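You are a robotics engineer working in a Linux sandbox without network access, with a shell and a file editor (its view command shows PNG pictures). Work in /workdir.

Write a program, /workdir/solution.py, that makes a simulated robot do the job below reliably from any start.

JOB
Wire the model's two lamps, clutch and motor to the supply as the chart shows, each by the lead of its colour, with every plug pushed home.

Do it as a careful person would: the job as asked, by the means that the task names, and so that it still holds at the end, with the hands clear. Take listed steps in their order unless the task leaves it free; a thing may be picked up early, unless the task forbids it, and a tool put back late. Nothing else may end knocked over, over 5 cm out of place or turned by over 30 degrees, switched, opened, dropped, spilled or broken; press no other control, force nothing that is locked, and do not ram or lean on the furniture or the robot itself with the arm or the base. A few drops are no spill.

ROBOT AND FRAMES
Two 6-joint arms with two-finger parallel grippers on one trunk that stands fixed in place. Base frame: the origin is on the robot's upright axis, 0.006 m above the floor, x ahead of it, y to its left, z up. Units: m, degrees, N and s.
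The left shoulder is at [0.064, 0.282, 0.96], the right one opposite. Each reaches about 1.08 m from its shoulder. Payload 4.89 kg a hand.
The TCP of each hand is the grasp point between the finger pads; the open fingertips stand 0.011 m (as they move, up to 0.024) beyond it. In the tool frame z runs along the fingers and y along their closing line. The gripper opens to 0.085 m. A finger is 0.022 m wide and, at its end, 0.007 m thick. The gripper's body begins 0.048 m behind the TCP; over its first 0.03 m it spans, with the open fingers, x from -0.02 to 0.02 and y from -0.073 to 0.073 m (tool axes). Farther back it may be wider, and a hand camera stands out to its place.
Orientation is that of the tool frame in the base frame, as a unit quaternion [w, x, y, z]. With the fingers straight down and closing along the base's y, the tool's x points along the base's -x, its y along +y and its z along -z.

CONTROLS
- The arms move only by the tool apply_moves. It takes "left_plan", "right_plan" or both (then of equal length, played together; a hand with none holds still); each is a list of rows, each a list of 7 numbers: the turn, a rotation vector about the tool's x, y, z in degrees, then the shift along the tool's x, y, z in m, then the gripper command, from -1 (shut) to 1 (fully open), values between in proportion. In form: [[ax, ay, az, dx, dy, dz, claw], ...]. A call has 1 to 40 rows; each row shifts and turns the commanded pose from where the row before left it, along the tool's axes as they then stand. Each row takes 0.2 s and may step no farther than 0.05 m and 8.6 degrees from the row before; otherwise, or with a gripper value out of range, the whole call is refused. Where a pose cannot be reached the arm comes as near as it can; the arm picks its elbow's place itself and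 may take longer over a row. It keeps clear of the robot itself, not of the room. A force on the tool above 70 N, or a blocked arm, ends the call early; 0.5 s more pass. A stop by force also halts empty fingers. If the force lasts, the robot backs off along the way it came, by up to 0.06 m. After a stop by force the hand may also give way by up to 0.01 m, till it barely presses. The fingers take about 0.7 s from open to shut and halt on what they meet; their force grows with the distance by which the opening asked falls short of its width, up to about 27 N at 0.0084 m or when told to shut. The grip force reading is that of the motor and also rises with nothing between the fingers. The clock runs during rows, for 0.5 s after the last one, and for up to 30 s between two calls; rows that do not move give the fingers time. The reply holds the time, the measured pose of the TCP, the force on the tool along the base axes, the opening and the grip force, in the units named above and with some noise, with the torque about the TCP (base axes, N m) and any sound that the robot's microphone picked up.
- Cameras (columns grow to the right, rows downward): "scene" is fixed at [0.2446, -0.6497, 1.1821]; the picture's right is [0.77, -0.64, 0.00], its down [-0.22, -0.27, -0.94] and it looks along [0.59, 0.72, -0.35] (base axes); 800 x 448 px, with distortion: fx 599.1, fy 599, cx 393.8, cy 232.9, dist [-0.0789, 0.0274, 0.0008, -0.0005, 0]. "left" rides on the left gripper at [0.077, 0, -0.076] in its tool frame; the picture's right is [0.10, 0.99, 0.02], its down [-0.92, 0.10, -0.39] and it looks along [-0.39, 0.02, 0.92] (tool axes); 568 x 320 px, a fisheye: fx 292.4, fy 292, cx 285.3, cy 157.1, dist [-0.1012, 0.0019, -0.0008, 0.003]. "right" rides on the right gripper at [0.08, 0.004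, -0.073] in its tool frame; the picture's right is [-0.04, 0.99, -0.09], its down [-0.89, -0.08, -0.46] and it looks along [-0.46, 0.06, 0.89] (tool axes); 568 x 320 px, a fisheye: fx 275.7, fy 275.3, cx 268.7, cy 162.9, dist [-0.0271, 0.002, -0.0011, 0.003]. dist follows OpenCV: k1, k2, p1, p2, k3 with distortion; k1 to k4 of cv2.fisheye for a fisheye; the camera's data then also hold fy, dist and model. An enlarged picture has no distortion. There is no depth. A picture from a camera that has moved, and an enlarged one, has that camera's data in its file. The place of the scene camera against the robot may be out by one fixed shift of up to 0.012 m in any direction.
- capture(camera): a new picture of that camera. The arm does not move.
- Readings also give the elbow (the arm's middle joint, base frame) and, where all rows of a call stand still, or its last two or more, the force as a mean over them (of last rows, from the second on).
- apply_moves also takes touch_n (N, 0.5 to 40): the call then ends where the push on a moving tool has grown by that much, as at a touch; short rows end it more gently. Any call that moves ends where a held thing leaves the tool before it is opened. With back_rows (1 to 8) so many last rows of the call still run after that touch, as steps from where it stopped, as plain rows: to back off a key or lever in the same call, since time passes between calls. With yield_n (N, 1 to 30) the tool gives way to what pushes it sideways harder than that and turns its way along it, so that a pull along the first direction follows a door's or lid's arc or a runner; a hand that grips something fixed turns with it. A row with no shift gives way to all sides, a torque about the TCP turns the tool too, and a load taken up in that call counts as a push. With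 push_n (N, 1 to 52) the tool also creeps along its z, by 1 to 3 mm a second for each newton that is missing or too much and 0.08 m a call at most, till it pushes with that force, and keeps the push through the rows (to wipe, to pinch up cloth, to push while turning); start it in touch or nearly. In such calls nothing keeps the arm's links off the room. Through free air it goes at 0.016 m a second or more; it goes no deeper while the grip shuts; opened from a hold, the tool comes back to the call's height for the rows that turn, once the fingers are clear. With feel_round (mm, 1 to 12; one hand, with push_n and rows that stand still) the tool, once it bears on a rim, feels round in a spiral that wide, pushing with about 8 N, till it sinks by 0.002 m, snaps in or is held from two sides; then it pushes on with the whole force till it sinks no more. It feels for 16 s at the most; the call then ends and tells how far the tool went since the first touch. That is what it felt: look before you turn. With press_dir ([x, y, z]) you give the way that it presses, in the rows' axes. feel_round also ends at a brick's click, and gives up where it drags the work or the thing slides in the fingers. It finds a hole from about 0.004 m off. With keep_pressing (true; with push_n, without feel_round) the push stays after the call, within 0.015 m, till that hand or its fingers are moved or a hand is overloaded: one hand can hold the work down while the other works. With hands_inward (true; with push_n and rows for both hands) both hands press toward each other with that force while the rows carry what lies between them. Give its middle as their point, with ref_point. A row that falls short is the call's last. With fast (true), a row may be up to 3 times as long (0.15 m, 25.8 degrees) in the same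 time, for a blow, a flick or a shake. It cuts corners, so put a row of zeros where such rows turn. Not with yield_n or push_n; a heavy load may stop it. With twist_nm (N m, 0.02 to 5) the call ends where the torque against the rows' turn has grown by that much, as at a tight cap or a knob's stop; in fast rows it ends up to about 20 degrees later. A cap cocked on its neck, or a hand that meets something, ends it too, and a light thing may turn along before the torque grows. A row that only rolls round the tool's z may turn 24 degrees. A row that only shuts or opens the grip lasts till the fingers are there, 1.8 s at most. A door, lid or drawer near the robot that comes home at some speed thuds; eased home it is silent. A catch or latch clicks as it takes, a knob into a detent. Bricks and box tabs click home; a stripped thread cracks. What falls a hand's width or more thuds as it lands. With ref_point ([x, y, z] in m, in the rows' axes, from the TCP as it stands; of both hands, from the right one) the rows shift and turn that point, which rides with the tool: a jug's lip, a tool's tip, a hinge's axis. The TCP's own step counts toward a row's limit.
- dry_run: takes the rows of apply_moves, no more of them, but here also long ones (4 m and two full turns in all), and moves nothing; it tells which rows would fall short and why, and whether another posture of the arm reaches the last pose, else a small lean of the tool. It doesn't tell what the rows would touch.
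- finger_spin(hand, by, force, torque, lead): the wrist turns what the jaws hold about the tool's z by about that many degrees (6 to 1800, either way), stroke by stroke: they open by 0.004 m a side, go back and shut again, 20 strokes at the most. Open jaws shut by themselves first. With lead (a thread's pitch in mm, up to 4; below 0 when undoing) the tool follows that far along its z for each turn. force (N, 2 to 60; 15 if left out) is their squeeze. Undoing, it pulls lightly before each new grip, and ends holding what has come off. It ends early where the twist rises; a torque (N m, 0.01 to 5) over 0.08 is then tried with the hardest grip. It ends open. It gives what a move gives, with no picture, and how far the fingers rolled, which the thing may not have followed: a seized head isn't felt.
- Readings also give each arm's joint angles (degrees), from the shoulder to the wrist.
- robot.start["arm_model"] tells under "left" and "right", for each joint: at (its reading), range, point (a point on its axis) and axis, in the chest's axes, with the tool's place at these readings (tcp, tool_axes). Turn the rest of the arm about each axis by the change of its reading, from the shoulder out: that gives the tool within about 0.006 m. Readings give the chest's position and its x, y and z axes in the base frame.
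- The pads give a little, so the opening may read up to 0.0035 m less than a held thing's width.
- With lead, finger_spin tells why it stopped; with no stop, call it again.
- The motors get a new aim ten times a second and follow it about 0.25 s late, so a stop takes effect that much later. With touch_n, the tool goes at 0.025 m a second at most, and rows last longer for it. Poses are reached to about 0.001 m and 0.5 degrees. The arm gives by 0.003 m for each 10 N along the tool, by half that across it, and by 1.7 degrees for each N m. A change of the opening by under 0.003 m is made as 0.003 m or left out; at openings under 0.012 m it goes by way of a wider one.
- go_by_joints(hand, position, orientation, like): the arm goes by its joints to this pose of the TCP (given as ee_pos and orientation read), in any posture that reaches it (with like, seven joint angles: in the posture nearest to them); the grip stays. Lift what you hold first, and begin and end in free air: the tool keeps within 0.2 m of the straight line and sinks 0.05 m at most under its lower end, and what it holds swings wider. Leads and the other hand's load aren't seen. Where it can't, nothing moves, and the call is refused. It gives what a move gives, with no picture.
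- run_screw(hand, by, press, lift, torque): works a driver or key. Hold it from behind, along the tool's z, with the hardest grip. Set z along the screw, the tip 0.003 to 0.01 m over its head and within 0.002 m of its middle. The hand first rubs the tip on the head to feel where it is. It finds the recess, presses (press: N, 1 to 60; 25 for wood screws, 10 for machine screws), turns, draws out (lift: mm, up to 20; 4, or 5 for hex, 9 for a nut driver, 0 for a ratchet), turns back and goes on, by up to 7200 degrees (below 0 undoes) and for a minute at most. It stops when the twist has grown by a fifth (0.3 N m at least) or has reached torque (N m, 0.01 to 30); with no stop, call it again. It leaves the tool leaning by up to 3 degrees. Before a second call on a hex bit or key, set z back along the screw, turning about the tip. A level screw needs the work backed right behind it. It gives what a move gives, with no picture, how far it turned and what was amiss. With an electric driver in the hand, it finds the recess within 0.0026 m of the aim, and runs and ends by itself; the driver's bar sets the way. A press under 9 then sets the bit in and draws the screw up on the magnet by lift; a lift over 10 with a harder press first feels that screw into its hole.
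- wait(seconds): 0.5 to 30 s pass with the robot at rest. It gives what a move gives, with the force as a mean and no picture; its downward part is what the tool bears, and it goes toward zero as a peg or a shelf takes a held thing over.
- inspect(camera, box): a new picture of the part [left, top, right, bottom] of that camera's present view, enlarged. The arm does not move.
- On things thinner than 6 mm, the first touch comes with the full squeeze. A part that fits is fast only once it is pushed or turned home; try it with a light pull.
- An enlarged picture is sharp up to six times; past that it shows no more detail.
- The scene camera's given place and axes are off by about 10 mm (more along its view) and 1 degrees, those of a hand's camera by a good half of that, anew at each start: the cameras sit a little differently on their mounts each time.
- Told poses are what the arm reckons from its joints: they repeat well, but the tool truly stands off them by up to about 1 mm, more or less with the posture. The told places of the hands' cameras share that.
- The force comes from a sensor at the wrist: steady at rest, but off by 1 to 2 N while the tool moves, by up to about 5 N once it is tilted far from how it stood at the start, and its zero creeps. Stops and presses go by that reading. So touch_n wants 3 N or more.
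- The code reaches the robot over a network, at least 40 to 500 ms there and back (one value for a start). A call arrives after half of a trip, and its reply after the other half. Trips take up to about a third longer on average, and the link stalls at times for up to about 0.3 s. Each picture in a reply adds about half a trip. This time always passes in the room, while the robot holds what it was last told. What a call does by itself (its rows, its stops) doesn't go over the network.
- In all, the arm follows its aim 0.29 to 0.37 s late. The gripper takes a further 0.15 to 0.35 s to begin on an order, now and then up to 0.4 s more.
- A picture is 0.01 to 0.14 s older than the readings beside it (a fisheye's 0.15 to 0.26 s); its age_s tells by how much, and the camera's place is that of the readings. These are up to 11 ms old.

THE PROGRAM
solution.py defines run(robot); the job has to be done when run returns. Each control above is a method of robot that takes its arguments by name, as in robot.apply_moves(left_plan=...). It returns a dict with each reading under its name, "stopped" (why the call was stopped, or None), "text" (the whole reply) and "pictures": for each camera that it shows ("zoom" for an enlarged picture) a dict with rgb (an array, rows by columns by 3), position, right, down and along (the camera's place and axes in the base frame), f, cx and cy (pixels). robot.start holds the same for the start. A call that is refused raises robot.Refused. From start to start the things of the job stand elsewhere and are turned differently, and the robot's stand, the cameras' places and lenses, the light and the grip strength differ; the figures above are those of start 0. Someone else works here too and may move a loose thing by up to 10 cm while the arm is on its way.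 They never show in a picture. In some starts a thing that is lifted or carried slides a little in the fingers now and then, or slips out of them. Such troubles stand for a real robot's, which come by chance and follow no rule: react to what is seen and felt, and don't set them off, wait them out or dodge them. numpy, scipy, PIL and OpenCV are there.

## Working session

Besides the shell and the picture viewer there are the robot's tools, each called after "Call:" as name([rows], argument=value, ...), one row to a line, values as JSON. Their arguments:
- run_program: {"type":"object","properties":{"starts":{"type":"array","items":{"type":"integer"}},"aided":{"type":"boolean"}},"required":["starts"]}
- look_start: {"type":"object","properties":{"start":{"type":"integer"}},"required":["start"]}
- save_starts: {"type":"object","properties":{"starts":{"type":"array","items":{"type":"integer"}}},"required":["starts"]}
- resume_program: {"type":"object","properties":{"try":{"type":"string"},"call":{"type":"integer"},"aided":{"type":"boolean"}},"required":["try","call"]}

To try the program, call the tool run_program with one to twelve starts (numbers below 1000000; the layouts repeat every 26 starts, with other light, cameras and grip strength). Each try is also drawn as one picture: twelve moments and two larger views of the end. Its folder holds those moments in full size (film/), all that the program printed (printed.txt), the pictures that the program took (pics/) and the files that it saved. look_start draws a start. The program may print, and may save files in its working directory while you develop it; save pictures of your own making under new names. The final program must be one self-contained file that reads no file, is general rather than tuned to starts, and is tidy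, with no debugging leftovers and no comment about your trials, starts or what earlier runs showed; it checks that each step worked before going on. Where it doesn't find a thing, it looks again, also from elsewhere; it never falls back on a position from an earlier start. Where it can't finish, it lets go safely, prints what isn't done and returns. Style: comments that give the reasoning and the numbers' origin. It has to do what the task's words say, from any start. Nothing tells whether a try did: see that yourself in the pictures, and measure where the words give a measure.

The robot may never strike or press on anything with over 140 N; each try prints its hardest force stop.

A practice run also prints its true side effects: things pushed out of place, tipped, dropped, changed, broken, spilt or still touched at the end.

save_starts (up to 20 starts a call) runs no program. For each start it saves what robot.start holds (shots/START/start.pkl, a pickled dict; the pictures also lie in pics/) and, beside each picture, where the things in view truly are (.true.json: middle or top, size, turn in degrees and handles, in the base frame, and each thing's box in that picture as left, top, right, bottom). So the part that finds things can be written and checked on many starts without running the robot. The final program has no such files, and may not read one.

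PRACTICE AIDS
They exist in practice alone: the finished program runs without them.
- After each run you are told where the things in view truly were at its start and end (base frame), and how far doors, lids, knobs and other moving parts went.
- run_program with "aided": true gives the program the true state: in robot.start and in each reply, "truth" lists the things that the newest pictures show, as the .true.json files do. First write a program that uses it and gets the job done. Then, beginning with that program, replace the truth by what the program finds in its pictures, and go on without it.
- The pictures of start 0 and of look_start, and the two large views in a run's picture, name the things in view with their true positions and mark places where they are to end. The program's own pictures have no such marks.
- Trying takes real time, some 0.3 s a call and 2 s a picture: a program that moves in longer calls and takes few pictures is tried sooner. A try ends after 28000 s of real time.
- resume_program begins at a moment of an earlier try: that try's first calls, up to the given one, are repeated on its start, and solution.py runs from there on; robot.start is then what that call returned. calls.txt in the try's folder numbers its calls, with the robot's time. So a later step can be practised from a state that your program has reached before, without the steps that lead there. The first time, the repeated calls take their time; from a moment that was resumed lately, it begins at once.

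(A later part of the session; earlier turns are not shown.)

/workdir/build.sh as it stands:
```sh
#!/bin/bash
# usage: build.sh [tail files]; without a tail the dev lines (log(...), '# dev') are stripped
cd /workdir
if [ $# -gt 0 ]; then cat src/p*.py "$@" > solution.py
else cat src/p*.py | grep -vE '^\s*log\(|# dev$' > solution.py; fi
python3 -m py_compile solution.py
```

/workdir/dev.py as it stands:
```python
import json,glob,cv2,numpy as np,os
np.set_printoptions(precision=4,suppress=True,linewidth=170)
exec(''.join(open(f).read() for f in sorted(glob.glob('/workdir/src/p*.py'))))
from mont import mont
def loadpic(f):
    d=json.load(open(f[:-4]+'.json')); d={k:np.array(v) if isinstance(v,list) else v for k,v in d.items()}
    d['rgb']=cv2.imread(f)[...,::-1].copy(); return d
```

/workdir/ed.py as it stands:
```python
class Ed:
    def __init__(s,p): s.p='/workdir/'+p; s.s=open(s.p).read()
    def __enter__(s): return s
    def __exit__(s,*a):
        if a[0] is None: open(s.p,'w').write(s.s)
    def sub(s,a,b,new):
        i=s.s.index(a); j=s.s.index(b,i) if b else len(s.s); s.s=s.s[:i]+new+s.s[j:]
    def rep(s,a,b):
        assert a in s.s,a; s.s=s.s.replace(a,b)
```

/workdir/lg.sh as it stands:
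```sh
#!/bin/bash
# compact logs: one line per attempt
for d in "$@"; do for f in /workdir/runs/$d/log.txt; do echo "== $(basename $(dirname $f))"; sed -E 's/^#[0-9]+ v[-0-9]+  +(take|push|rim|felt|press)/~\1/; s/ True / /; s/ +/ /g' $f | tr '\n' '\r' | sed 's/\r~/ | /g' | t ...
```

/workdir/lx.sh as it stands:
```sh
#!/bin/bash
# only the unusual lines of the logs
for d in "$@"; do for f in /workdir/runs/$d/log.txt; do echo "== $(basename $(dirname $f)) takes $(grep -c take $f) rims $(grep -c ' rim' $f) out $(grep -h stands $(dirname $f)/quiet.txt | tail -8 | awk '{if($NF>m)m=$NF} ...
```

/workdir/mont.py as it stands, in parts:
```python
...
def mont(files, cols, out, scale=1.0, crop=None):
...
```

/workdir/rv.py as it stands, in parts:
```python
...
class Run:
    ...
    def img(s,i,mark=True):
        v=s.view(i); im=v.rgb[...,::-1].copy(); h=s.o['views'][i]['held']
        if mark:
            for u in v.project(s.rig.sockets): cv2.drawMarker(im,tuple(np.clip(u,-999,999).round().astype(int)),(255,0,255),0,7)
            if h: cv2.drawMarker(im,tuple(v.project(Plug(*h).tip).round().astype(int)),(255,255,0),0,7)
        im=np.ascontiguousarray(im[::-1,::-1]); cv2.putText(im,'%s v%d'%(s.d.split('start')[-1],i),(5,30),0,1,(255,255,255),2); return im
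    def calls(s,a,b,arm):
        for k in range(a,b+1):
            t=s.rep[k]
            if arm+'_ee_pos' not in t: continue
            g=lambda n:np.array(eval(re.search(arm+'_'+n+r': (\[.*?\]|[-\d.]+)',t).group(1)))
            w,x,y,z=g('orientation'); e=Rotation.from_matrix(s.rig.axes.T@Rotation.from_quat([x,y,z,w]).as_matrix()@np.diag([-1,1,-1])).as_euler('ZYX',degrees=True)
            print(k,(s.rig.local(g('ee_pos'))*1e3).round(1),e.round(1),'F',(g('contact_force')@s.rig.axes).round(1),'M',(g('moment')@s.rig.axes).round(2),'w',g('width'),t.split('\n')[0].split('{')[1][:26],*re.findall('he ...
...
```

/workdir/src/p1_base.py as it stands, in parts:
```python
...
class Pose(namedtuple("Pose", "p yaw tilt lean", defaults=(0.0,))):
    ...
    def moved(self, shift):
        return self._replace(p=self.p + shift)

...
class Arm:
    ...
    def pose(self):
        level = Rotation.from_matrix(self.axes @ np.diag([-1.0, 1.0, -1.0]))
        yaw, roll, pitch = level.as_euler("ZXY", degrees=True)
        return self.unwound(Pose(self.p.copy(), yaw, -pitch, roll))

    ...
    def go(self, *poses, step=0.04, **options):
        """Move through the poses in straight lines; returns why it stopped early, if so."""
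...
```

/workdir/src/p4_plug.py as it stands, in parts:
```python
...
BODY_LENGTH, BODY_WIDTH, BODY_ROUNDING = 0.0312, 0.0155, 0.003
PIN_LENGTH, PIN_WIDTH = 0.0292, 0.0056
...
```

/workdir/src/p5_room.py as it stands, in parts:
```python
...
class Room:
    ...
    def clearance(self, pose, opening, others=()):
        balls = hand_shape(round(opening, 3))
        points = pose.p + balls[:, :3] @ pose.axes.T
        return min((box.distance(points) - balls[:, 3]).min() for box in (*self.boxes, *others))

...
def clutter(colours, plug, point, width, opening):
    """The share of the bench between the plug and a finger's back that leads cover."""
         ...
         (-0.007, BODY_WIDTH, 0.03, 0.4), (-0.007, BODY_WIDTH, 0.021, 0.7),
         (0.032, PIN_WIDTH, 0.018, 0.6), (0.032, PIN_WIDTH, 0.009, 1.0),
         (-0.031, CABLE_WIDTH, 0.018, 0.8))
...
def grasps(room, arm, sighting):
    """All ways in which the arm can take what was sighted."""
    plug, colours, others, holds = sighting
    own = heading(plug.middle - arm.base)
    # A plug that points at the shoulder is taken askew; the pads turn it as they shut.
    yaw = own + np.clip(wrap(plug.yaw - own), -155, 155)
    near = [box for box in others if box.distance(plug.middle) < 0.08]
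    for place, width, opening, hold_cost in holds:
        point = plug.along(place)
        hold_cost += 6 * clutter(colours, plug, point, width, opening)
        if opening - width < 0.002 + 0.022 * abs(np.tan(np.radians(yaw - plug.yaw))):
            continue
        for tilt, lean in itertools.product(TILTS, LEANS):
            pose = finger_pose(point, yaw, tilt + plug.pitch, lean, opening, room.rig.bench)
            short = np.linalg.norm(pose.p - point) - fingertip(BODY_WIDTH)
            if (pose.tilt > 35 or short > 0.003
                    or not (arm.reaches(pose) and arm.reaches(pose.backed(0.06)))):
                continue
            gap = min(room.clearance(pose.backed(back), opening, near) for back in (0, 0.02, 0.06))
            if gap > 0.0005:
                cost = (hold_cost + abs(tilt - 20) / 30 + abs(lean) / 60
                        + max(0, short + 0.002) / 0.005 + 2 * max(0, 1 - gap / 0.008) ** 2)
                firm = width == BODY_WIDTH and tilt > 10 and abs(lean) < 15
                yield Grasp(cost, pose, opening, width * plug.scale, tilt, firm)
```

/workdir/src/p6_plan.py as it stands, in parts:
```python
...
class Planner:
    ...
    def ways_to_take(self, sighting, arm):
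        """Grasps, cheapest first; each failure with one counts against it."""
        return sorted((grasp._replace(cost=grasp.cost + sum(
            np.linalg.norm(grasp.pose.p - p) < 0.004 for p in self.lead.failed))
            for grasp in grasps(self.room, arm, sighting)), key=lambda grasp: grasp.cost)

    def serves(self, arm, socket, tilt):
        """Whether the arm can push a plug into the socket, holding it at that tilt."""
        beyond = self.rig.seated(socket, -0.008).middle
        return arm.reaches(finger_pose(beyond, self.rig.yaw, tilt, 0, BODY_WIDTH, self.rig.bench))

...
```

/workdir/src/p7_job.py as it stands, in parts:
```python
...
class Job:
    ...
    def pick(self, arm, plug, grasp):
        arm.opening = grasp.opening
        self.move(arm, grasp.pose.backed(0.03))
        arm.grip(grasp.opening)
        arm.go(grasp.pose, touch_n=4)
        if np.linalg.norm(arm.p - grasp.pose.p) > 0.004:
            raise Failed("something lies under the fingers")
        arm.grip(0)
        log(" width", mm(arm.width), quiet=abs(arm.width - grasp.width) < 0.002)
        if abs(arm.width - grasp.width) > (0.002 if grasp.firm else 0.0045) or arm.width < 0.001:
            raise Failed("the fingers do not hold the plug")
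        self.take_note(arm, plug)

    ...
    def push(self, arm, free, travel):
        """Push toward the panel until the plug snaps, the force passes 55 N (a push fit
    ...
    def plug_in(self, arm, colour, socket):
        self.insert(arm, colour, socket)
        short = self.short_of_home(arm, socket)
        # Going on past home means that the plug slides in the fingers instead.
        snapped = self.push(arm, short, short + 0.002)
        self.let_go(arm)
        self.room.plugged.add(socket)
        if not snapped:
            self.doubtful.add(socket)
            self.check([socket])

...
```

Call:
run_program(starts=[117,118,119,120,121,122,123,124])

```text
start 117: the program ran to its end; ended at 535 s after 219 calls; force stops 0; side effects: none; picture: runs/017_start117/film.png
truly, at the start (base frame, m): red lead middle [0.775, 0.327, 0.747]; red plug middle [0.838, 0.405, 0.751], turned -51.0 degrees; red plug middle [0.916, 0.369, 0.751], turned -53.0 degrees; yellow lead middle [0.586, 0.234, 0.746]; yellow plug middle [0.683, 0.289, 0.751], turned -100.0 degrees; yellow plug middle [0.722, 0.185, 0.751], turned -78.0 degrees; blue lead middle [0.876, -0.387, 0.75]; blue plug middle [0.971, -0.306, 0.751], turned -60.0 degrees; blue plug middle [0.979, -0.336, 0.751], turned -49.0 degrees; green lead middle [0.736, -0.321, 0.746]; green plug middle [0.838, -0.252, 0.751], turned -75.0 degrees; green plug middle [0.865, -0.313, 0.751], turned -73.0 degrees
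truly, at the end (base frame, m): red lead middle [0.74, 0.08, 0.77]; red plug middle [0.785, 0.198, 0.773], turned -75.0 degrees; red plug middle [0.836, 0.005, 0.773], turned -75.0 degrees; yellow lead middle [0.751, 0.004, 0.765]; yellow plug middle [0.807, 0.117, 0.773], turned -75.0 degrees; yellow plug middle [0.847, -0.038, 0.773], turned -75.0 degrees; blue lead middle [0.761, -0.072, 0.771]; blue plug middle [0.877, -0.15, 0.773], turned -75.0 degrees; blue plug middle [0.825, 0.048, 0.773], turned -75.0 degrees; green lead middle [0.785, -0.179, 0.759]; green plug middle [0.899, -0.231, 0.773], turned -75.0 degrees; green plug middle [0.859, -0.081, 0.773], turned -75.0 degrees
All eight plugs are home.
home 8 t 534.7

start 118: the program ran to its end; ended at 511 s after 214 calls; force stops 0; side effects: none; picture: runs/017_start118/film.png
truly, at the start (base frame, m): red lead middle [0.918, 0.211, 0.734]; red plug middle [1.026, 0.28, 0.738], turned -77.0 degrees; red plug middle [1.046, 0.159, 0.738], turned -100.0 degrees; yellow lead middle [0.704, 0.166, 0.734]; yellow plug middle [0.827, 0.188, 0.738], turned -101.0 degrees; yellow plug middle [0.803, 0.065, 0.738], turned -125.0 degrees; blue lead middle [0.656, -0.367, 0.734]; blue plug middle [0.727, -0.492, 0.738], turned -129.0 degrees; blue plug middle [0.68, -0.44, 0.739], turned -138.0 degrees; green lead middle [0.589, -0.703, 0.736]; green plug middle [0.713, -0.654, 0.738], turned -66.0 degrees; green plug middle [0.668, -0.639, 0.738], turned -42.0 degrees
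truly, at the end (base frame, m): red lead middle [0.731, -0.091, 0.76]; red plug middle [0.828, 0.003, 0.759], turned -100.0 degrees; red plug middle [0.793, -0.194, 0.759], turned -100.0 degrees; yellow lead middle [0.706, -0.143, 0.747]; yellow plug middle [0.785, -0.237, 0.759], turned -100.0 degrees; yellow plug middle [0.813, -0.08, 0.759], turned -100.0 degrees; blue lead middle [0.701, -0.234, 0.746]; blue plug middle [0.764, -0.351, 0.759], turned -101.0 degrees; blue plug middle [0.8, -0.152, 0.759], turned -100.0 degrees; green lead middle [0.65, -0.335, 0.744]; green plug middle [0.777, -0.279, 0.759], turned -101.0 degrees; green plug middle [0.748, -0.434, 0.759], turned -100.0 degrees
All eight plugs are home.
home 8 t 511.4

start 119: the program ran to its end; ended at 616 s after 240 calls; force stops 0; side effects: none; picture: runs/017_start119/film.png
truly, at the start (base frame, m): red lead middle [0.876, 0.598, 0.739]; red plug middle [1.006, 0.592, 0.744], turned -100.0 degrees; red plug middle [0.979, 0.555, 0.744], turned -97.0 degrees; yellow lead middle [0.63, 0.396, 0.739]; yellow plug middle [0.738, 0.441, 0.744], turned -104.0 degrees; yellow plug middle [0.753, 0.384, 0.744], turned -65.0 degrees; blue lead middle [0.92, -0.159, 0.739]; blue plug middle [1.053, -0.159, 0.744], turned -99.0 degrees; blue plug middle [1.014, -0.231, 0.744], turned -110.0 degrees; green lead middle [0.88, -0.365, 0.739]; green plug middle [0.882, -0.249, 0.744], turned -20.0 degrees; green plug middle [0.95, -0.26, 0.744], turned -48.0 degrees
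truly, at the end (base frame, m): red lead middle [0.747, 0.256, 0.76]; red plug middle [0.85, 0.166, 0.764], turned -83.0 degrees; red plug middle [0.828, 0.365, 0.764], turned -83.0 degrees; yellow lead middle [0.769, 0.174, 0.762]; yellow plug middle [0.837, 0.282, 0.764], turned -83.0 degrees; yellow plug middle [0.854, 0.123, 0.764], turned -84.0 degrees; blue lead middle [0.775, 0.109, 0.764]; blue plug middle [0.846, 0.208, 0.764], turned -83.0 degrees; blue plug middle [0.869, 0.008, 0.764], turned -84.0 degrees; green lead middle [0.775, -0.008, 0.75]; green plug middle [0.879, -0.076, 0.764], turned -84.0 degrees; green plug middle [0.861, 0.081, 0.764], turned -83.0 degrees
All eight plugs are home.
home 8 t 616.1

start 120: the program ran to its end; ended at 597 s after 229 calls; force stops 0; side effects: none; picture: runs/017_start120/film.png
truly, at the start (base frame, m): red lead middle [0.754, 0.276, 0.734]; red plug middle [0.875, 0.273, 0.739], turned -106.0 degrees; red plug middle [0.869, 0.245, 0.739], turned -86.0 degrees; yellow lead middle [0.723, 0.124, 0.734]; yellow plug middle [0.826, 0.204, 0.739], turned -68.0 degrees; yellow plug middle [0.837, 0.148, 0.739], turned -58.0 degrees; blue lead middle [0.605, -0.506, 0.734]; blue plug middle [0.721, -0.492, 0.739], turned -71.0 degrees; blue plug middle [0.725, -0.529, 0.739], turned -94.0 degrees; green lead middle [0.659, -0.605, 0.734]; green plug middle [0.786, -0.63, 0.739], turned -114.0 degrees; green plug middle [0.756, -0.669, 0.739], turned -104.0 degrees
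truly, at the end (base frame, m): red lead middle [0.749, -0.039, 0.756]; red plug middle [0.83, -0.15, 0.76], turned -97.0 degrees; red plug middle [0.856, 0.048, 0.76], turned -97.0 degrees; yellow lead middle [0.742, -0.104, 0.745]; yellow plug middle [0.824, -0.194, 0.76], turned -98.0 degrees; yellow plug middle [0.845, -0.035, 0.76], turned -97.0 degrees; blue lead middle [0.752, -0.188, 0.755]; blue plug middle [0.835, -0.106, 0.76], turned -98.0 degrees; blue plug middle [0.808, -0.309, 0.76], turned -98.0 degrees; green lead middle [0.724, -0.288, 0.755]; green plug middle [0.818, -0.237, 0.76], turned -98.0 degrees; green plug middle [0.797, -0.392, 0.76], turned -98.0 degrees
The blue lead: something lies under the fingers.
All eight plugs are home.
home 8 t 596.8

start 121: the program ran to its end; ended at 823 s after 338 calls; force stops 0; side effects: none; picture: runs/017_start121/film.png
truly, at the start (base frame, m): red lead middle [0.835, 0.327, 0.739]; red plug middle [0.964, 0.349, 0.744], turned -90.0 degrees; red plug middle [0.947, 0.277, 0.744], turned -94.0 degrees; yellow lead middle [0.647, 0.301, 0.739]; yellow plug middle [0.762, 0.377, 0.744], turned -68.0 degrees; yellow plug middle [0.763, 0.228, 0.744], turned -111.0 degrees; blue lead middle [0.863, -0.352, 0.74]; blue plug middle [0.972, -0.29, 0.744], turned -71.0 degrees; blue plug middle [0.984, -0.337, 0.744], turned -72.0 degrees; green lead middle [0.815, -0.364, 0.743]; green plug middle [0.931, -0.403, 0.744], turned -122.0 degrees; green plug middle [0.908, -0.45, 0.744], turned -120.0 degrees
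truly, at the end (base frame, m): red lead middle [0.725, 0.07, 0.76]; red plug middle [0.823, -0.029, 0.765], turned -89.0 degrees; red plug middle [0.82, 0.17, 0.765], turned -89.0 degrees; yellow lead middle [0.725, 0.002, 0.751]; yellow plug middle [0.822, -0.074, 0.765], turned -89.0 degrees; yellow plug middle [0.821, 0.086, 0.765], turned -89.0 degrees; blue lead middle [0.723, -0.098, 0.755]; blue plug middle [0.824, -0.19, 0.765], turned 91.0 degrees; blue plug middle [0.822, 0.015, 0.765], turned -89.0 degrees; green lead middle [0.775, -0.204, 0.749]; green plug middle [0.824, -0.119, 0.765], turned -89.0 degrees; green plug middle [0.826, -0.274, 0.765], turned -90.0 degrees
The blue lead: something lies under the fingers.
The blue lead: the plug did not come along: stopped in row 1 (right hand): the force on the tool changed by as much as was asked; the commanded pose now lies on the row's line, as far along as the tool got.
The blue lead: something lies under the fingers.
The blue lead: something lies under the fingers.
All eight plugs are home.
home 8 t 823.3

start 122: the program ran to its end; ended at 643 s after 273 calls; force stops 0; side effects: none; picture: runs/017_start122/film.png
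truly, at the start (base frame, m): red lead middle [0.811, 0.255, 0.743]; red plug middle [0.933, 0.272, 0.746], turned -92.0 degrees; red plug middle [0.931, 0.224, 0.746], turned -92.0 degrees; yellow lead middle [0.697, 0.295, 0.742]; yellow plug middle [0.798, 0.336, 0.746], turned -69.0 degrees; yellow plug middle [0.83, 0.245, 0.746], turned -95.0 degrees; blue lead middle [0.649, -0.275, 0.742]; blue plug middle [0.741, -0.363, 0.746], turned -137.0 degrees; blue plug middle [0.7, -0.383, 0.746], turned -145.0 degrees; green lead middle [0.866, -0.548, 0.742]; green plug middle [0.997, -0.502, 0.746], turned -77.0 degrees; green plug middle [0.973, -0.558, 0.746], turned -67.0 degrees
truly, at the end (base frame, m): red lead middle [0.713, 0.034, 0.764]; red plug middle [0.78, 0.147, 0.768], turned -90.0 degrees; red plug middle [0.78, -0.052, 0.768], turned -91.0 degrees; yellow lead middle [0.71, -0.015, 0.756]; yellow plug middle [0.781, -0.097, 0.768], turned -90.0 degrees; yellow plug middle [0.779, 0.063, 0.768], turned -90.0 degrees; blue lead middle [0.688, -0.11, 0.761]; blue plug middle [0.78, -0.213, 0.768], turned -90.0 degrees; blue plug middle [0.78, -0.007, 0.768], turned -90.0 degrees; green lead middle [0.695, -0.198, 0.77]; green plug middle [0.781, -0.143, 0.768], turned -90.0 degrees; green plug middle [0.781, -0.297, 0.768], turned -90.0 degrees
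All eight plugs are home.
home 8 t 643.3

start 123: the program ran to its end; ended at 703 s after 251 calls; force stops 0; side effects: none; picture: runs/017_start123/film.png
truly, at the start (base frame, m): red lead middle [0.67, 0.463, 0.745]; red plug middle [0.788, 0.463, 0.749], turned -95.0 degrees; red plug middle [0.789, 0.434, 0.749], turned -100.0 degrees; yellow lead middle [0.669, 0.376, 0.745]; yellow plug middle [0.792, 0.356, 0.749], turned -109.0 degrees; yellow plug middle [0.762, 0.291, 0.749], turned -122.0 degrees; blue lead middle [0.712, -0.246, 0.745]; blue plug middle [0.844, -0.265, 0.749], turned -106.0 degrees; blue plug middle [0.802, -0.316, 0.749], turned -109.0 degrees; green lead middle [0.875, -0.386, 0.745]; green plug middle [0.964, -0.316, 0.749], turned -97.0 degrees; green plug middle [0.992, -0.383, 0.749], turned -100.0 degrees
truly, at the end (base frame, m): red lead middle [0.716, 0.126, 0.767]; red plug middle [0.787, 0.239, 0.77], turned -86.0 degrees; red plug middle [0.8, 0.039, 0.77], turned -87.0 degrees; yellow lead middle [0.702, 0.068, 0.757]; yellow plug middle [0.802, -0.004, 0.77], turned -87.0 degrees; yellow plug middle [0.793, 0.155, 0.77], turned -86.0 degrees; blue lead middle [0.729, -0.014, 0.763]; blue plug middle [0.798, 0.081, 0.77], turned -86.0 degrees; blue plug middle [0.81, -0.12, 0.77], turned -87.0 degrees; green lead middle [0.713, -0.126, 0.756]; green plug middle [0.816, -0.204, 0.77], turned -87.0 degrees; green plug middle [0.805, -0.047, 0.77], turned -86.0 degrees
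The red lead: something lies under the fingers.
All eight plugs are home.
home 8 t 703.0

start 124: the program ran to its end; ended at 757 s after 271 calls; force stops 0; side effects: none; picture: runs/017_start124/film.png
truly, at the start (base frame, m): red lead middle [0.926, 0.25, 0.745]; red plug middle [1.016, 0.324, 0.75], turned -60.0 degrees; red plug middle [1.064, 0.206, 0.75], turned -104.0 degrees; yellow lead middle [0.646, 0.22, 0.745]; yellow plug middle [0.757, 0.251, 0.75], turned -52.0 degrees; yellow plug middle [0.752, 0.207, 0.75], turned -126.0 degrees; blue lead middle [0.671, -0.271, 0.745]; blue plug middle [0.776, -0.31, 0.75], turned -130.0 degrees; blue plug middle [0.77, -0.356, 0.75], turned -129.0 degrees; green lead middle [0.747, -0.49, 0.745]; green plug middle [0.883, -0.502, 0.75], turned -108.0 degrees; green plug middle [0.826, -0.585, 0.75], turned -117.0 degrees
truly, at the end (base frame, m): red lead middle [0.764, 0.075, 0.769]; red plug middle [0.853, 0.174, 0.771], turned -94.0 degrees; red plug middle [0.837, -0.025, 0.771], turned -95.0 degrees; yellow lead middle [0.728, 0.011, 0.755]; yellow plug middle [0.846, 0.09, 0.771], turned -95.0 degrees; yellow plug middle [0.833, -0.069, 0.771], turned -95.0 degrees; blue lead middle [0.746, -0.077, 0.758]; blue plug middle [0.823, -0.185, 0.771], turned -95.0 degrees; blue plug middle [0.84, 0.018, 0.771], turned -95.0 degrees; green lead middle [0.738, -0.166, 0.768]; green plug middle [0.828, -0.112, 0.771], turned -95.0 degrees; green plug middle [0.816, -0.268, 0.771], turned -95.0 degrees
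All eight plugs are home.
home 8 t 757.0
```

```bash
cd /workdir && ./lx.sh '017_*'; ./lg.sh 017_start121 | cut -c1-170 | sed -n 4,20p; grep -h stands runs/017_start119/quiet.txt runs/016_start114/quiet.txt| tr '\n' ';'; grep cal runs/017_start119/log.txt
```

```text
== 017_start117 takes 8 rims 4 out 0.6
== 017_start118 takes 8 rims 2 out 0.9
#114 v16   held 0.97 [ 0.   0.6 -0.7] dp-3.2
== 017_start119 takes 9 rims 6 out 0.3
#69 v8   held 0.96 [-0.3  0.4 -0.9] dp-3.0
== 017_start120 takes 9 rims 4 out 0.3
#92 v11  ! something lies under the fingers
== 017_start121 takes 14 rims 6 out 1.4
#140 v25  take r -289.0 c1.0/4.5 t14 l12 w6 -> [ -75. -560.]
#187 v37  near 0.78 [-0.6  0.1  0.1] p4
#187 v37  take r -238.0 c4.5/9.6 t20 l0 w5 -> [ -75. -160.]
#190 v37  ! something lies under the fingers
#203 v42  near 0.67 [ 0.7  0.8 -0.2] p-3
#203 v42  take r -236.0 c4.7/10.5 t20 l-12 w5 -> [ -75. -160.]
#208 v42  ! the plug did not come along: stopped in row 1 (right hand): the force on the tool changed by as much as was asked; the commanded pose now lies on the row's line, as far along as the tool g
#223 v47  near 0.64 [ 0.  -0.5  0.2] p-1
#226 v47  ! something lies under the fingers
#282 v60  near 0.60 [ 4.5  1.7 -2.8] p3
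#282 v60  take r -230.0 c4.9/11.7 t14 l0 w5 -> [ -75. -160.]
#285 v60  ! something lies under the fingers
#298 v65  take r -167.0 c2.7/10.7 t0 l0 w5 -> [ -75. -120.]
#302 v65  width 2.8
== 017_start122 takes 10 rims 3 out 1.3
#172 v31  take l 268.0 c1.5/5.7 t0 l-12 w6 -> [-75. 360.]
#185 v33  near 0.94 [3.4 1.1 0.7] p-8
#200 v35  push 18/-1 14/-10 7/17 6/20 2/19 -1/19 False
#208 v36  press 3 1.6
== 017_start123 takes 10 rims 6 out 0.9
#154 v27  ! something lies under the fingers
== 017_start124 takes 11 rims 6 out 1.2
#49 v6  take l 280.0 c0.6/4.0 t20 l0 w5 -> [-75. 560.]
#111 v19  take l 541.0 c0.6/4.5 t20 l0 w5 -> [-75. 240.]
#130 v24  take l 269.0 c0.6/5.1 t20 l0 w5 -> [-75. 560.]
#63 v6 yellow (-93,360,8,61d) | take l 360.0 c0.0/0.7 t20 l0 w15 -> 4 | rim 1.2 | felt [23.3 -0.1 0.2] | push 4/11 True
#83 v10 green (67,-392,8,-31d) (90,-345,8,-34d) | take r -391.0 c0.0/0.9 t20 l0 w15 -> 7 | push 2/15 True
#110 v17 green (-36,-283,8,-91d) | take r -285.0 c2.3/3.1 t14 l12 w15 -> 5 | rim 1.9 | felt [17.8 0.2 -0.5] | push 1/18 True
#138 v24 blue (-24,-289,8,-64d) (-1,-272,8,-62d) | take r -289.0 c1.0/4.5 t14 l12 w6 -> [ -75. -560.]
#157 v29 blue (-70,-519,8,-43d) (-3,-267,8,-25d) | take r -518.0 c0.0/4.0 t20 l0 w15 -> 2 | rim 2.7 | felt [17.8 -0.1 -0.7] | push 2/19 True
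#185 v36 blue (-27,-239,8,-43d)
#187 v37 near 0.78 [-0.6 0.1 0.1] p4 | take r -238.0 c4.5/9.6 t20 l0 w5 -> [ -75. -160.]
#190 v37 ! something lies under the fingers
#201 v41 blue (-30,-236,8,-42d)
#203 v42 near 0.67 [ 0.7 0.8 -0.2] p-3 | take r -236.0 c4.7/10.5 t20 l-12 w5 -> [ -75. -160.]
#208 v42 ! the plug did not come along: stopped in row 1 (right hand): the force on the tool changed by as much as was asked; the commanded pose now lies on the row's lin
#221 v46 blue (-30,-228,8,-44d)
#223 v47 near 0.64 [ 0. -0.5 0.2] p-1 | take r -229.0 c6.0/6.8 t33 l-12 w15 -> 6
#226 v47 ! something lies under the fingers
#232 v48 red (114,328,8,-4d) (132,399,8,-2d) | take l 328.0 c0.2/1.1 t20 l0 w15 -> 0 | rim 1.3 | felt [17.4 -0.1 -0.4] | push 1/18 True
#253 v52 red (-8,386,8,23d) | take l 385.0 c0.0/0.8 t20 l0 w15 -> 3 | push 2/12 True
#280 v59 blue (-32,-228,8,-46d)
#234 v42   stands 0 1.00 -1.4;#234 v42   stands 1 1.00 -0.4;#236 v43   stands 2 0.98 -0.5;#236 v43   stands 3 1.00 -0.8;#236 v43   stands 4 1.00 0.3;#236 v43   stands 5 1.00 -0.3;#239 v44   stands 6 1.00 -0.2;#239 v44   stands 7 1.00 -0.5;#226 v39   stands 0 1.00 -0.6;#226 v39   stands 1 1.00 0.1;#228 v40   stands 2 0.97 0.7;#228 v40   stands 3 1.00 0.3;#228 v40   stands 4 1.00 0.2;#228 v40   stands 5 1.00 0.3;#230 v41   stands 6 1.00 -0.3;#230 v41   stands 7 1.00 0.0;#28 v-1 cal 12 0.08 s 0.946
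```

```bash
cd /workdir && python3 - <<'EOF'
from rv import *
r=Run('017_start121')
mont([r.img(i) for i in (10,14,18,22,25,37,42,65,len(r.o['views'])-1)],3,'/tmp/a.png',0.72)
r=Run('017_start122'); r.calls(194,218,'left')
EOF
grep -A4 "press 3" runs/017_start122/log.txt; grep stands runs/017_start122/quiet.txt | tr '\n' ';'
```

```text
194 [-55.3  22.7  46.8] [ -0.3 -19.    0.6] F [0.3 0.8 0.7] M [-0.08  0.09 -0.03] w 0.0156 'touch_n': 7} None 
195 [-38.1  22.4  47.5] [  0.3 -19.1   0.2] F [1.3 0.9 0.6] M [-0.04  0.08 -0.02] w 0.0156 'touch_n': 6} stopped in r
196 [-33.8  22.4  46.8] [  0.2 -18.5   0.5] F [10.3 -0.1 -0.9] M [-0.05 -0.09 -0.08] w 0.0156 'touch_n': 40} stopped in 
197 [-27.4  22.2  45.9] [  0.2 -17.4   0.8] F [-16.6   5.7   3.1] M [-0.04  0.2   0.07] w 0.0156 'touch_n': 40} None 
198 [-26.   22.3  46. ] [  0.1 -17.4   0.8] F [-19.7   4.6   2. ] M [-0.04  0.18  0.  ] w 0.0156 'touch_n': 40} None 
199 [-22.6  22.2  45.9] [  0.1 -17.4   0.8] F [-19.    4.3   1.9] M [-0.01  0.17  0.01] w 0.0156 'touch_n': 40} None 
200 [-19.2  22.3  45.7] [  0.1 -17.4   0.7] F [-19.2   3.4   2.9] M [-0.01  0.17 -0.01] w 0.0156 'touch_n': 40} None 
201 [-19.1  22.3  45.6] [  0.2 -17.6   0.5] F [-4.9  1.1 -0.1] M [-0.04  0.19 -0.04] w 0.0156 } None 
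202 [-19.2  22.4  45.6] [  0.2 -17.7   0.5] F [-1.7 -1.2 -1.3] M [-0.05  0.17 -0.1 ] w 0.0156 } None 
203 [-18.4  23.   46.8] [  0.2 -17.7   0.5] F [0.5 0.3 0.7] M [-0.03  0.07 -0.03] w 0.0256 } None 
204 [-37.2  22.6 103.4] [  0.2 -17.7   0.5] F [0.7 0.6 0.1] M [-0.06  0.09 -0.03] w 0.0256 } None 
205 [-361.9  594.2  300.6] [ -0.2 -20.    0. ] F [0.3 0.3 0.4] M [-0.01  0.05 -0.02] w 0.0256 } None 
206 [-362.7  595.   300.6] [ -0.1 -20.    0. ] F [0.4 0.5 0.3] M [-0.05  0.07 -0.04] w 0.0256 } None 
207 [-362.6  594.7  300.7] [ -0.2 -20.    0. ] F [0.3 0.4 0.5] M [-0.03  0.04 -0.03] w 0.0256 } None 
209 [-362.4  594.7  300.6] [ -0.1 -20.    0. ] F [0.5 0.4 0.2] M [-0.03  0.07 -0.03] w 0.0256 } None 
210 [-362.4  594.6  300.7] [ -0.2 -20.    0. ] F [0.3 0.3 0.1] M [-0.02  0.03 -0.03] w 0.0256 'touch_n': 7} None 
211 [-362.4  594.6  300.7] [ -0.2 -20.    0. ] F [0.4 0.6 0.1] M [-0.05  0.05 -0.04] w 0.0256 } None 
212 [-362.6  594.6  300.8] [ -0.2 -20.    0. ] F [0.4 0.4 0.2] M [-0.03  0.05 -0.03] w 0.0256 'touch_n': 40} None 
213 [-362.8  594.5  300.9] [ -0.2 -20.    0. ] F [0.4 0.6 0.1] M [-0.06  0.05 -0.03] w 0.0256 'touch_n': 40} None 
214 [-362.9  594.5  300.9] [ -0.2 -20.    0. ] F [0.5 0.4 0.2] M [-0.03  0.05 -0.03] w 0.0256 'touch_n': 40} None  heard: snap
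215 [-362.5  594.5  300.8] [ -0.2 -20.    0. ] F [0.2 0.5 0.2] M [-0.04  0.02 -0.03] w 0.0256 } None 
216 [-362.5  594.6  300.7] [ -0.2 -20.    0. ] F [0.4 0.7 0.1] M [-0.07  0.05 -0.04] w 0.0256 } None 
217 [-362.4  594.6  300.7] [ -0.2 -20.    0. ] F [0.5 0.5 0.3] M [-0.05  0.06 -0.04] w 0.0256 } None 
218 [-362.3  594.6  300.7] [ -0.2 -20.    0. ] F [0.2 0.5 0.2] M [-0.05  0.03 -0.03] w 0.0256 } None 
#208 v36  press 3 1.6
#214 v36  push 6/22 True
#225 v38 green (177,-490,8,23d) (200,-431,8,13d)
#227 v39  take r -490.0 c0.0/0.9 t20 l0 w16 -> 7
#239 v41  push 2/16 True
#208 v36   stands 3 1.00 1.6;#223 v37   stands 3 1.00 -0.3;#266 v46   stands 0 1.00 -0.8;#266 v46   stands 1 1.00 0.8;#270 v47   stands 2 1.00 0.5;#270 v47   stands 3 1.00 0.5;#270 v47   stands 4 1.00 0.2;#270 v47   stands 5 1.00 -0.2;#272 v48   stands 6 1.00 1.3;#272 v48   stands 7 1.00 0.4;
```

View /tmp/a.png

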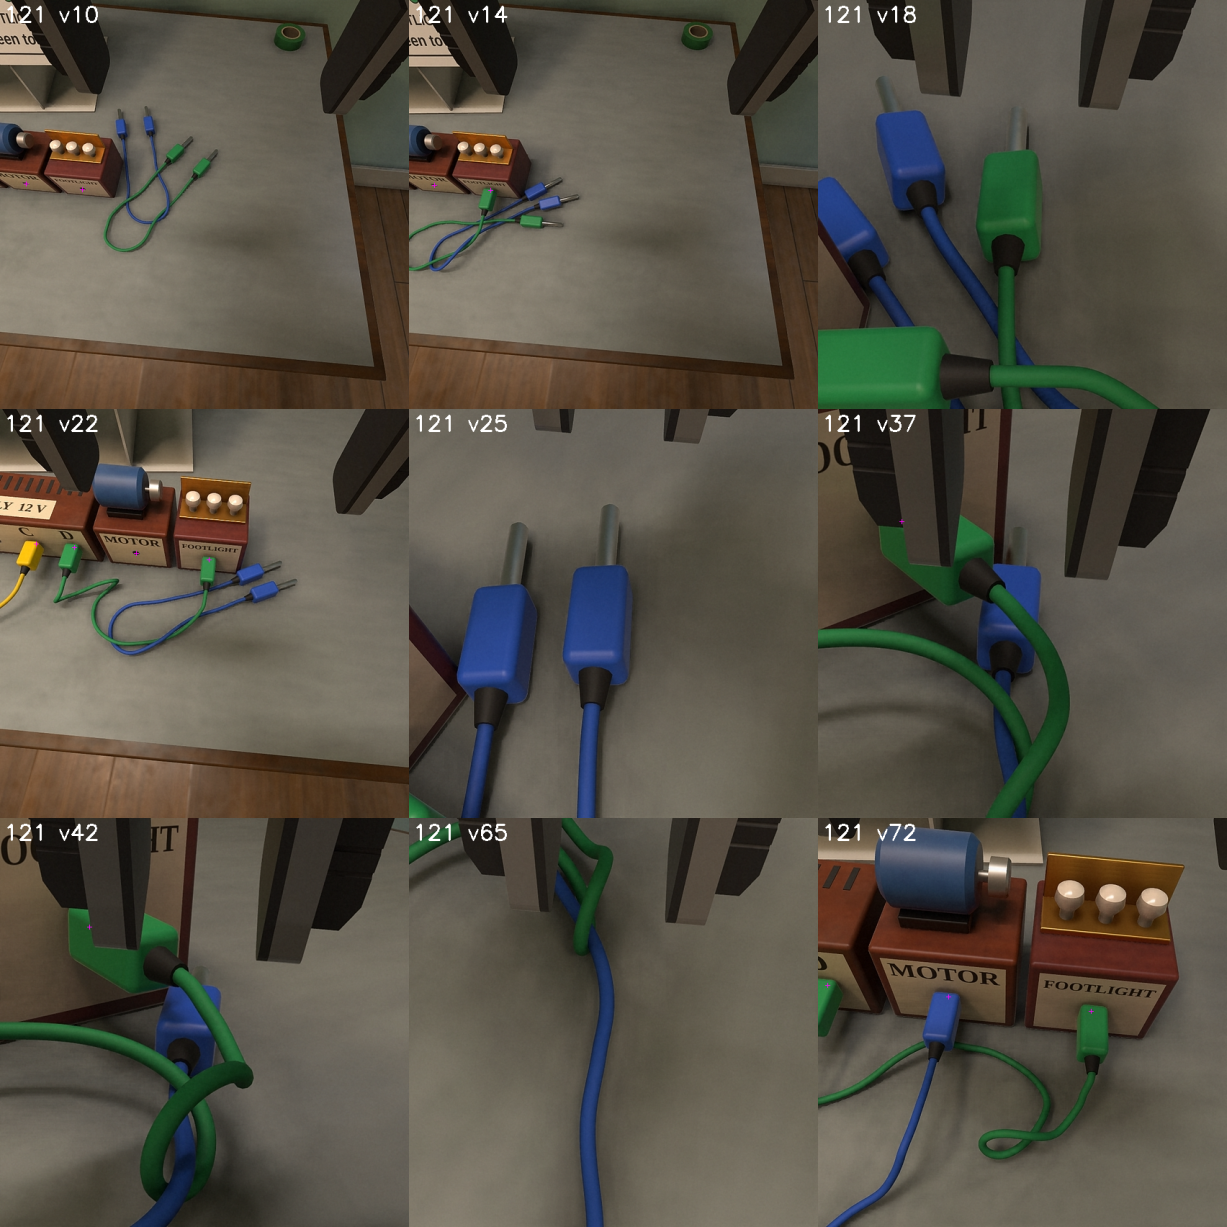

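```bash
cd /workdir && grep -B2 -A2 " ! " runs/017_start120/log.txt runs/017_start123/log.txt -h; python3 - <<'EOF'
from rv import *
r=Run('017_start120'); q=Run('017_start123')
mont([r.img(10),r.img(11),r.img(13),q.img(26),q.img(27),q.img(29)],3,'/tmp/a.png',0.6)
r.calls(90,92,'right'); q.calls(152,154,'left')
EOF
./lg.sh 017_start124 | cut -c1-150 | sed -n 3,12p
```

```text
#87 v10 blue (-78,-337,8,27d) (-70,-368,8,3d)
#89 v11  take r -338.0 c2.0/2.7 t20 l0 w15 -> 6
#92 v11  ! something lies under the fingers
#97 v12 blue (-78,-337,8,27d) (-70,-371,8,8d)
#99 v13  take r -371.0 c1.0/1.7 t20 l0 w15 -> 6
--
#149 v26 red (-0,421,8,-14d) (0,448,8,-10d)
#151 v27  take l 420.0 c2.3/3.0 t20 l0 w15 -> 0
#154 v27  ! something lies under the fingers
#159 v28 red (3,452,8,-13d) (-0,421,8,-14d)
#161 v29  take l 451.0 c0.8/1.6 t20 l0 w15 -> 0
90 [ -94.3 -346.5   55.4] [ 27.4 -20.7   0.1] F [-0.9  1.1 -0.2] M [-0.16 -0.15 -0.07] w 0.0207 } None 
91 [ -94.3 -346.4   55.3] [ 27.4 -20.7   0.1] F [-0.9  1.1 -0.3] M [-0.16 -0.16 -0.08] w 0.0207 } None 
92 [ -88.  -342.3   34.4] [ 27.4 -20.7   0.1] F [-1.4  0.7  2.2] M [-0.1  -0.22 -0.06] w 0.0207 'touch_n': 4} stopped in r
152 [-19.  424.1  55.4] [-13.1 -21.1   0.1] F [ 0.3 -0.3  0.6] M [0.02 0.07 0.03] w 0.0212 } None 
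153 [-19.  424.2  55.4] [-13.1 -21.1   0.1] F [ 0.2 -0.2  0.5] M [0.01 0.05 0.02] w 0.0212 } None 
154 [-10.5 422.6  34.2] [-13.1 -21.1   0.2] F [0.6 0.1 1.6] M [-0.03  0.06  0.01] w 0.0212 'touch_n': 4} stopped in r
#47 v5 yellow (-113,281,8,42d) (-117,253,8,-32d) | take l 280.0 c0.6/4.0 t20 l0 w5 -> [-75. 560.]
#60 v7 blue (-50,-305,8,-35d) (-48,-259,8,-36d) | take r -258.0 c0.0/1.7 t20 l0 w15 -> 6 | push 2/14 True
#80 v11 blue (-66,-294,8,-50d) | take r -294.0 c0.0/0.7 t20 l0 w15 -> 2 | rim 1.1 | felt [17. -0.3 -0.9] | push 2/18 True
#109 v18 yellow (-97,542,8,-60d) (-75,560,8,-5d) | take l 541.0 c0.6/4.5 t20 l0 w5 -> [-75. 240.]
#128 v23 yellow (-78,268,8,59d) (-73,240,8,4d) | take l 269.0 c0.6/5.1 t20 l0 w5 -> [-75. 560.]
#141 v25 yellow (-102,532,8,-61d) (-76,560,8,1d) | take l 560.0 c0.3/1.0 t20 l0 w15 -> 1 | rim 1.2 | felt [19.2 -0.5 0.5] | push 2/11 True
#161 v29 yellow (-126,286,8,68d) | take l 286.0 c0.0/0.7 t20 l0 w15 -> 4 | rim 0.8 | felt [17.4 0.2 0.3] | push 2/19 True
#183 v33 green (23,-532,8,-23d) (73,-446,8,-13d) | take r -531.0 c0.0/0.8 t20 l0 w15 -> 7 | rim 1.1 | felt [20.5 -0.2 -0.2] | push 3/13 True
#203 v37 green (-110,-328,8,-82d) | take r -328.0 c0.0/0.7 t20 l0 w15 -> 5 | push 4/9 True
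#223 v41 red (136,378,8,35d) (192,275,8,-9d) | take l 377.0 c0.0/1.6 t20 l0 w15 -> 0 | rim 0.2 | felt [18.9 -0.1 0.2] | push 3/13 True
```

View /tmp/a.png

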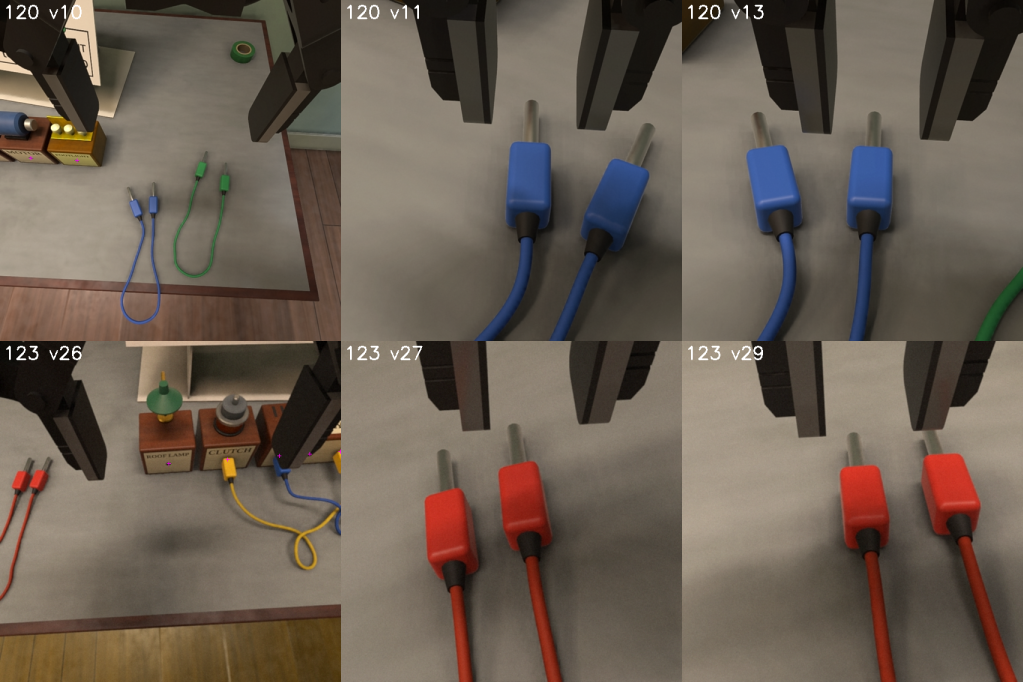

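```bash
cd /workdir && python3 - <<'EOF'
from rv import *
r=Run('017_start124')
mont([r.img(i) for i in (2,6,18,19,24,26)],3,'/tmp/a.png',0.6)
EOF
```

```text
(no output)
```

View /tmp/a.png

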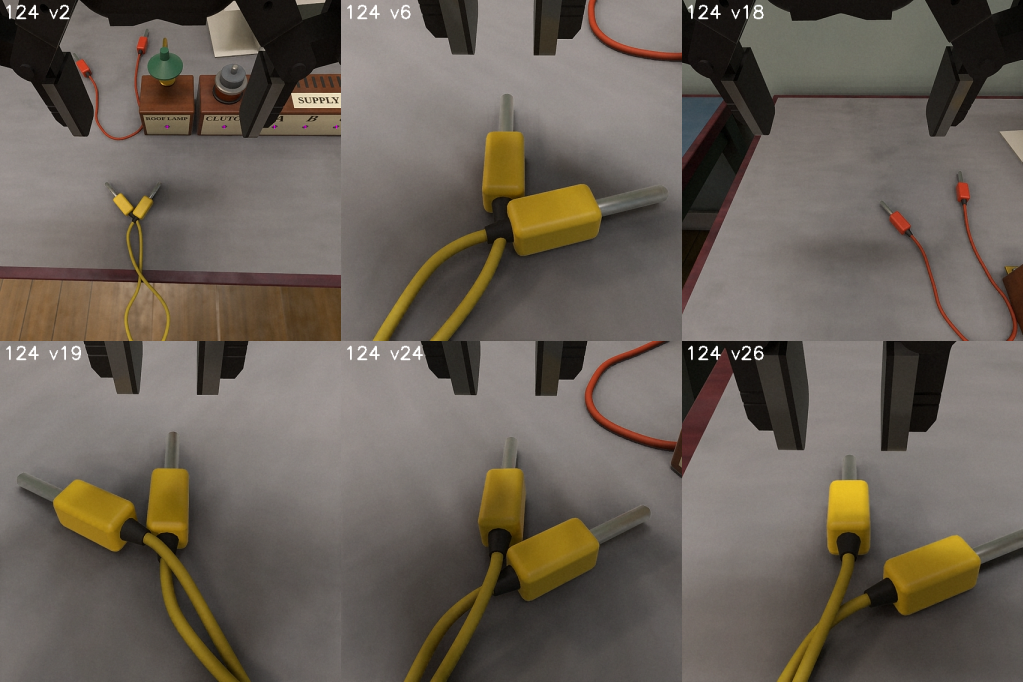

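```bash
cd /workdir && python3 - <<'EOF'
from ed import Ed
with Ed('src/p5_room.py') as e:
    e.rep('''         (0.032, PIN_WIDTH, 0.018, 0.6),''','''         (0.007, BODY_WIDTH, 0.021, 1.0),
         (0.032, PIN_WIDTH, 0.018, 0.6),''')
    e.rep('''        hold_cost += 6 * clutter(colours, plug, point, width, opening)
''','''        covered = clutter(colours, plug, point, width, opening)
        hold_cost += 6 * covered + 12 * covered ** 2
''')
with Ed('src/p6_plan.py') as e:
    e.sub('''        """Grasps, cheapest first;''','''    def serves''','''        """Grasps, cheapest first; each failure within 3 cm of one counts against it."""
        return sorted((grasp._replace(cost=grasp.cost + sum(
            max(0, 1.5 - 50 * np.linalg.norm(grasp.pose.p - p)) for p in self.lead.failed))
            for grasp in grasps(self.room, arm, sighting)), key=lambda grasp: grasp.cost)

''')
with Ed('src/p7_job.py') as e:
    e.rep('''        arm.go(grasp.pose, touch_n=4)
''','''        # A neighbour that a finger grazes slides aside, so one touch is no failure yet.
        if arm.go(grasp.pose, touch_n=4):
            arm.go(grasp.pose, touch_n=4)
''')
    e.rep('''        # Going on past home means that the plug slides in the fingers instead.
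        snapped = self.push(arm, short, short + 0.002)
''','''        # Past home, the plug only slides in the fingers. If they hold it far forward,
        # they stop before the panel and the rest is pressed from behind.
        travel = short + 0.002
        if self.room.clearance(arm.pose.moved(short * self.rig.inward), arm.width) < 0.0005:
            short, travel = short - 0.009, short - 0.008
        snapped = self.push(arm, short, travel)
''')
EOF
./build.sh tail2.py
```

```text
(no output)
```

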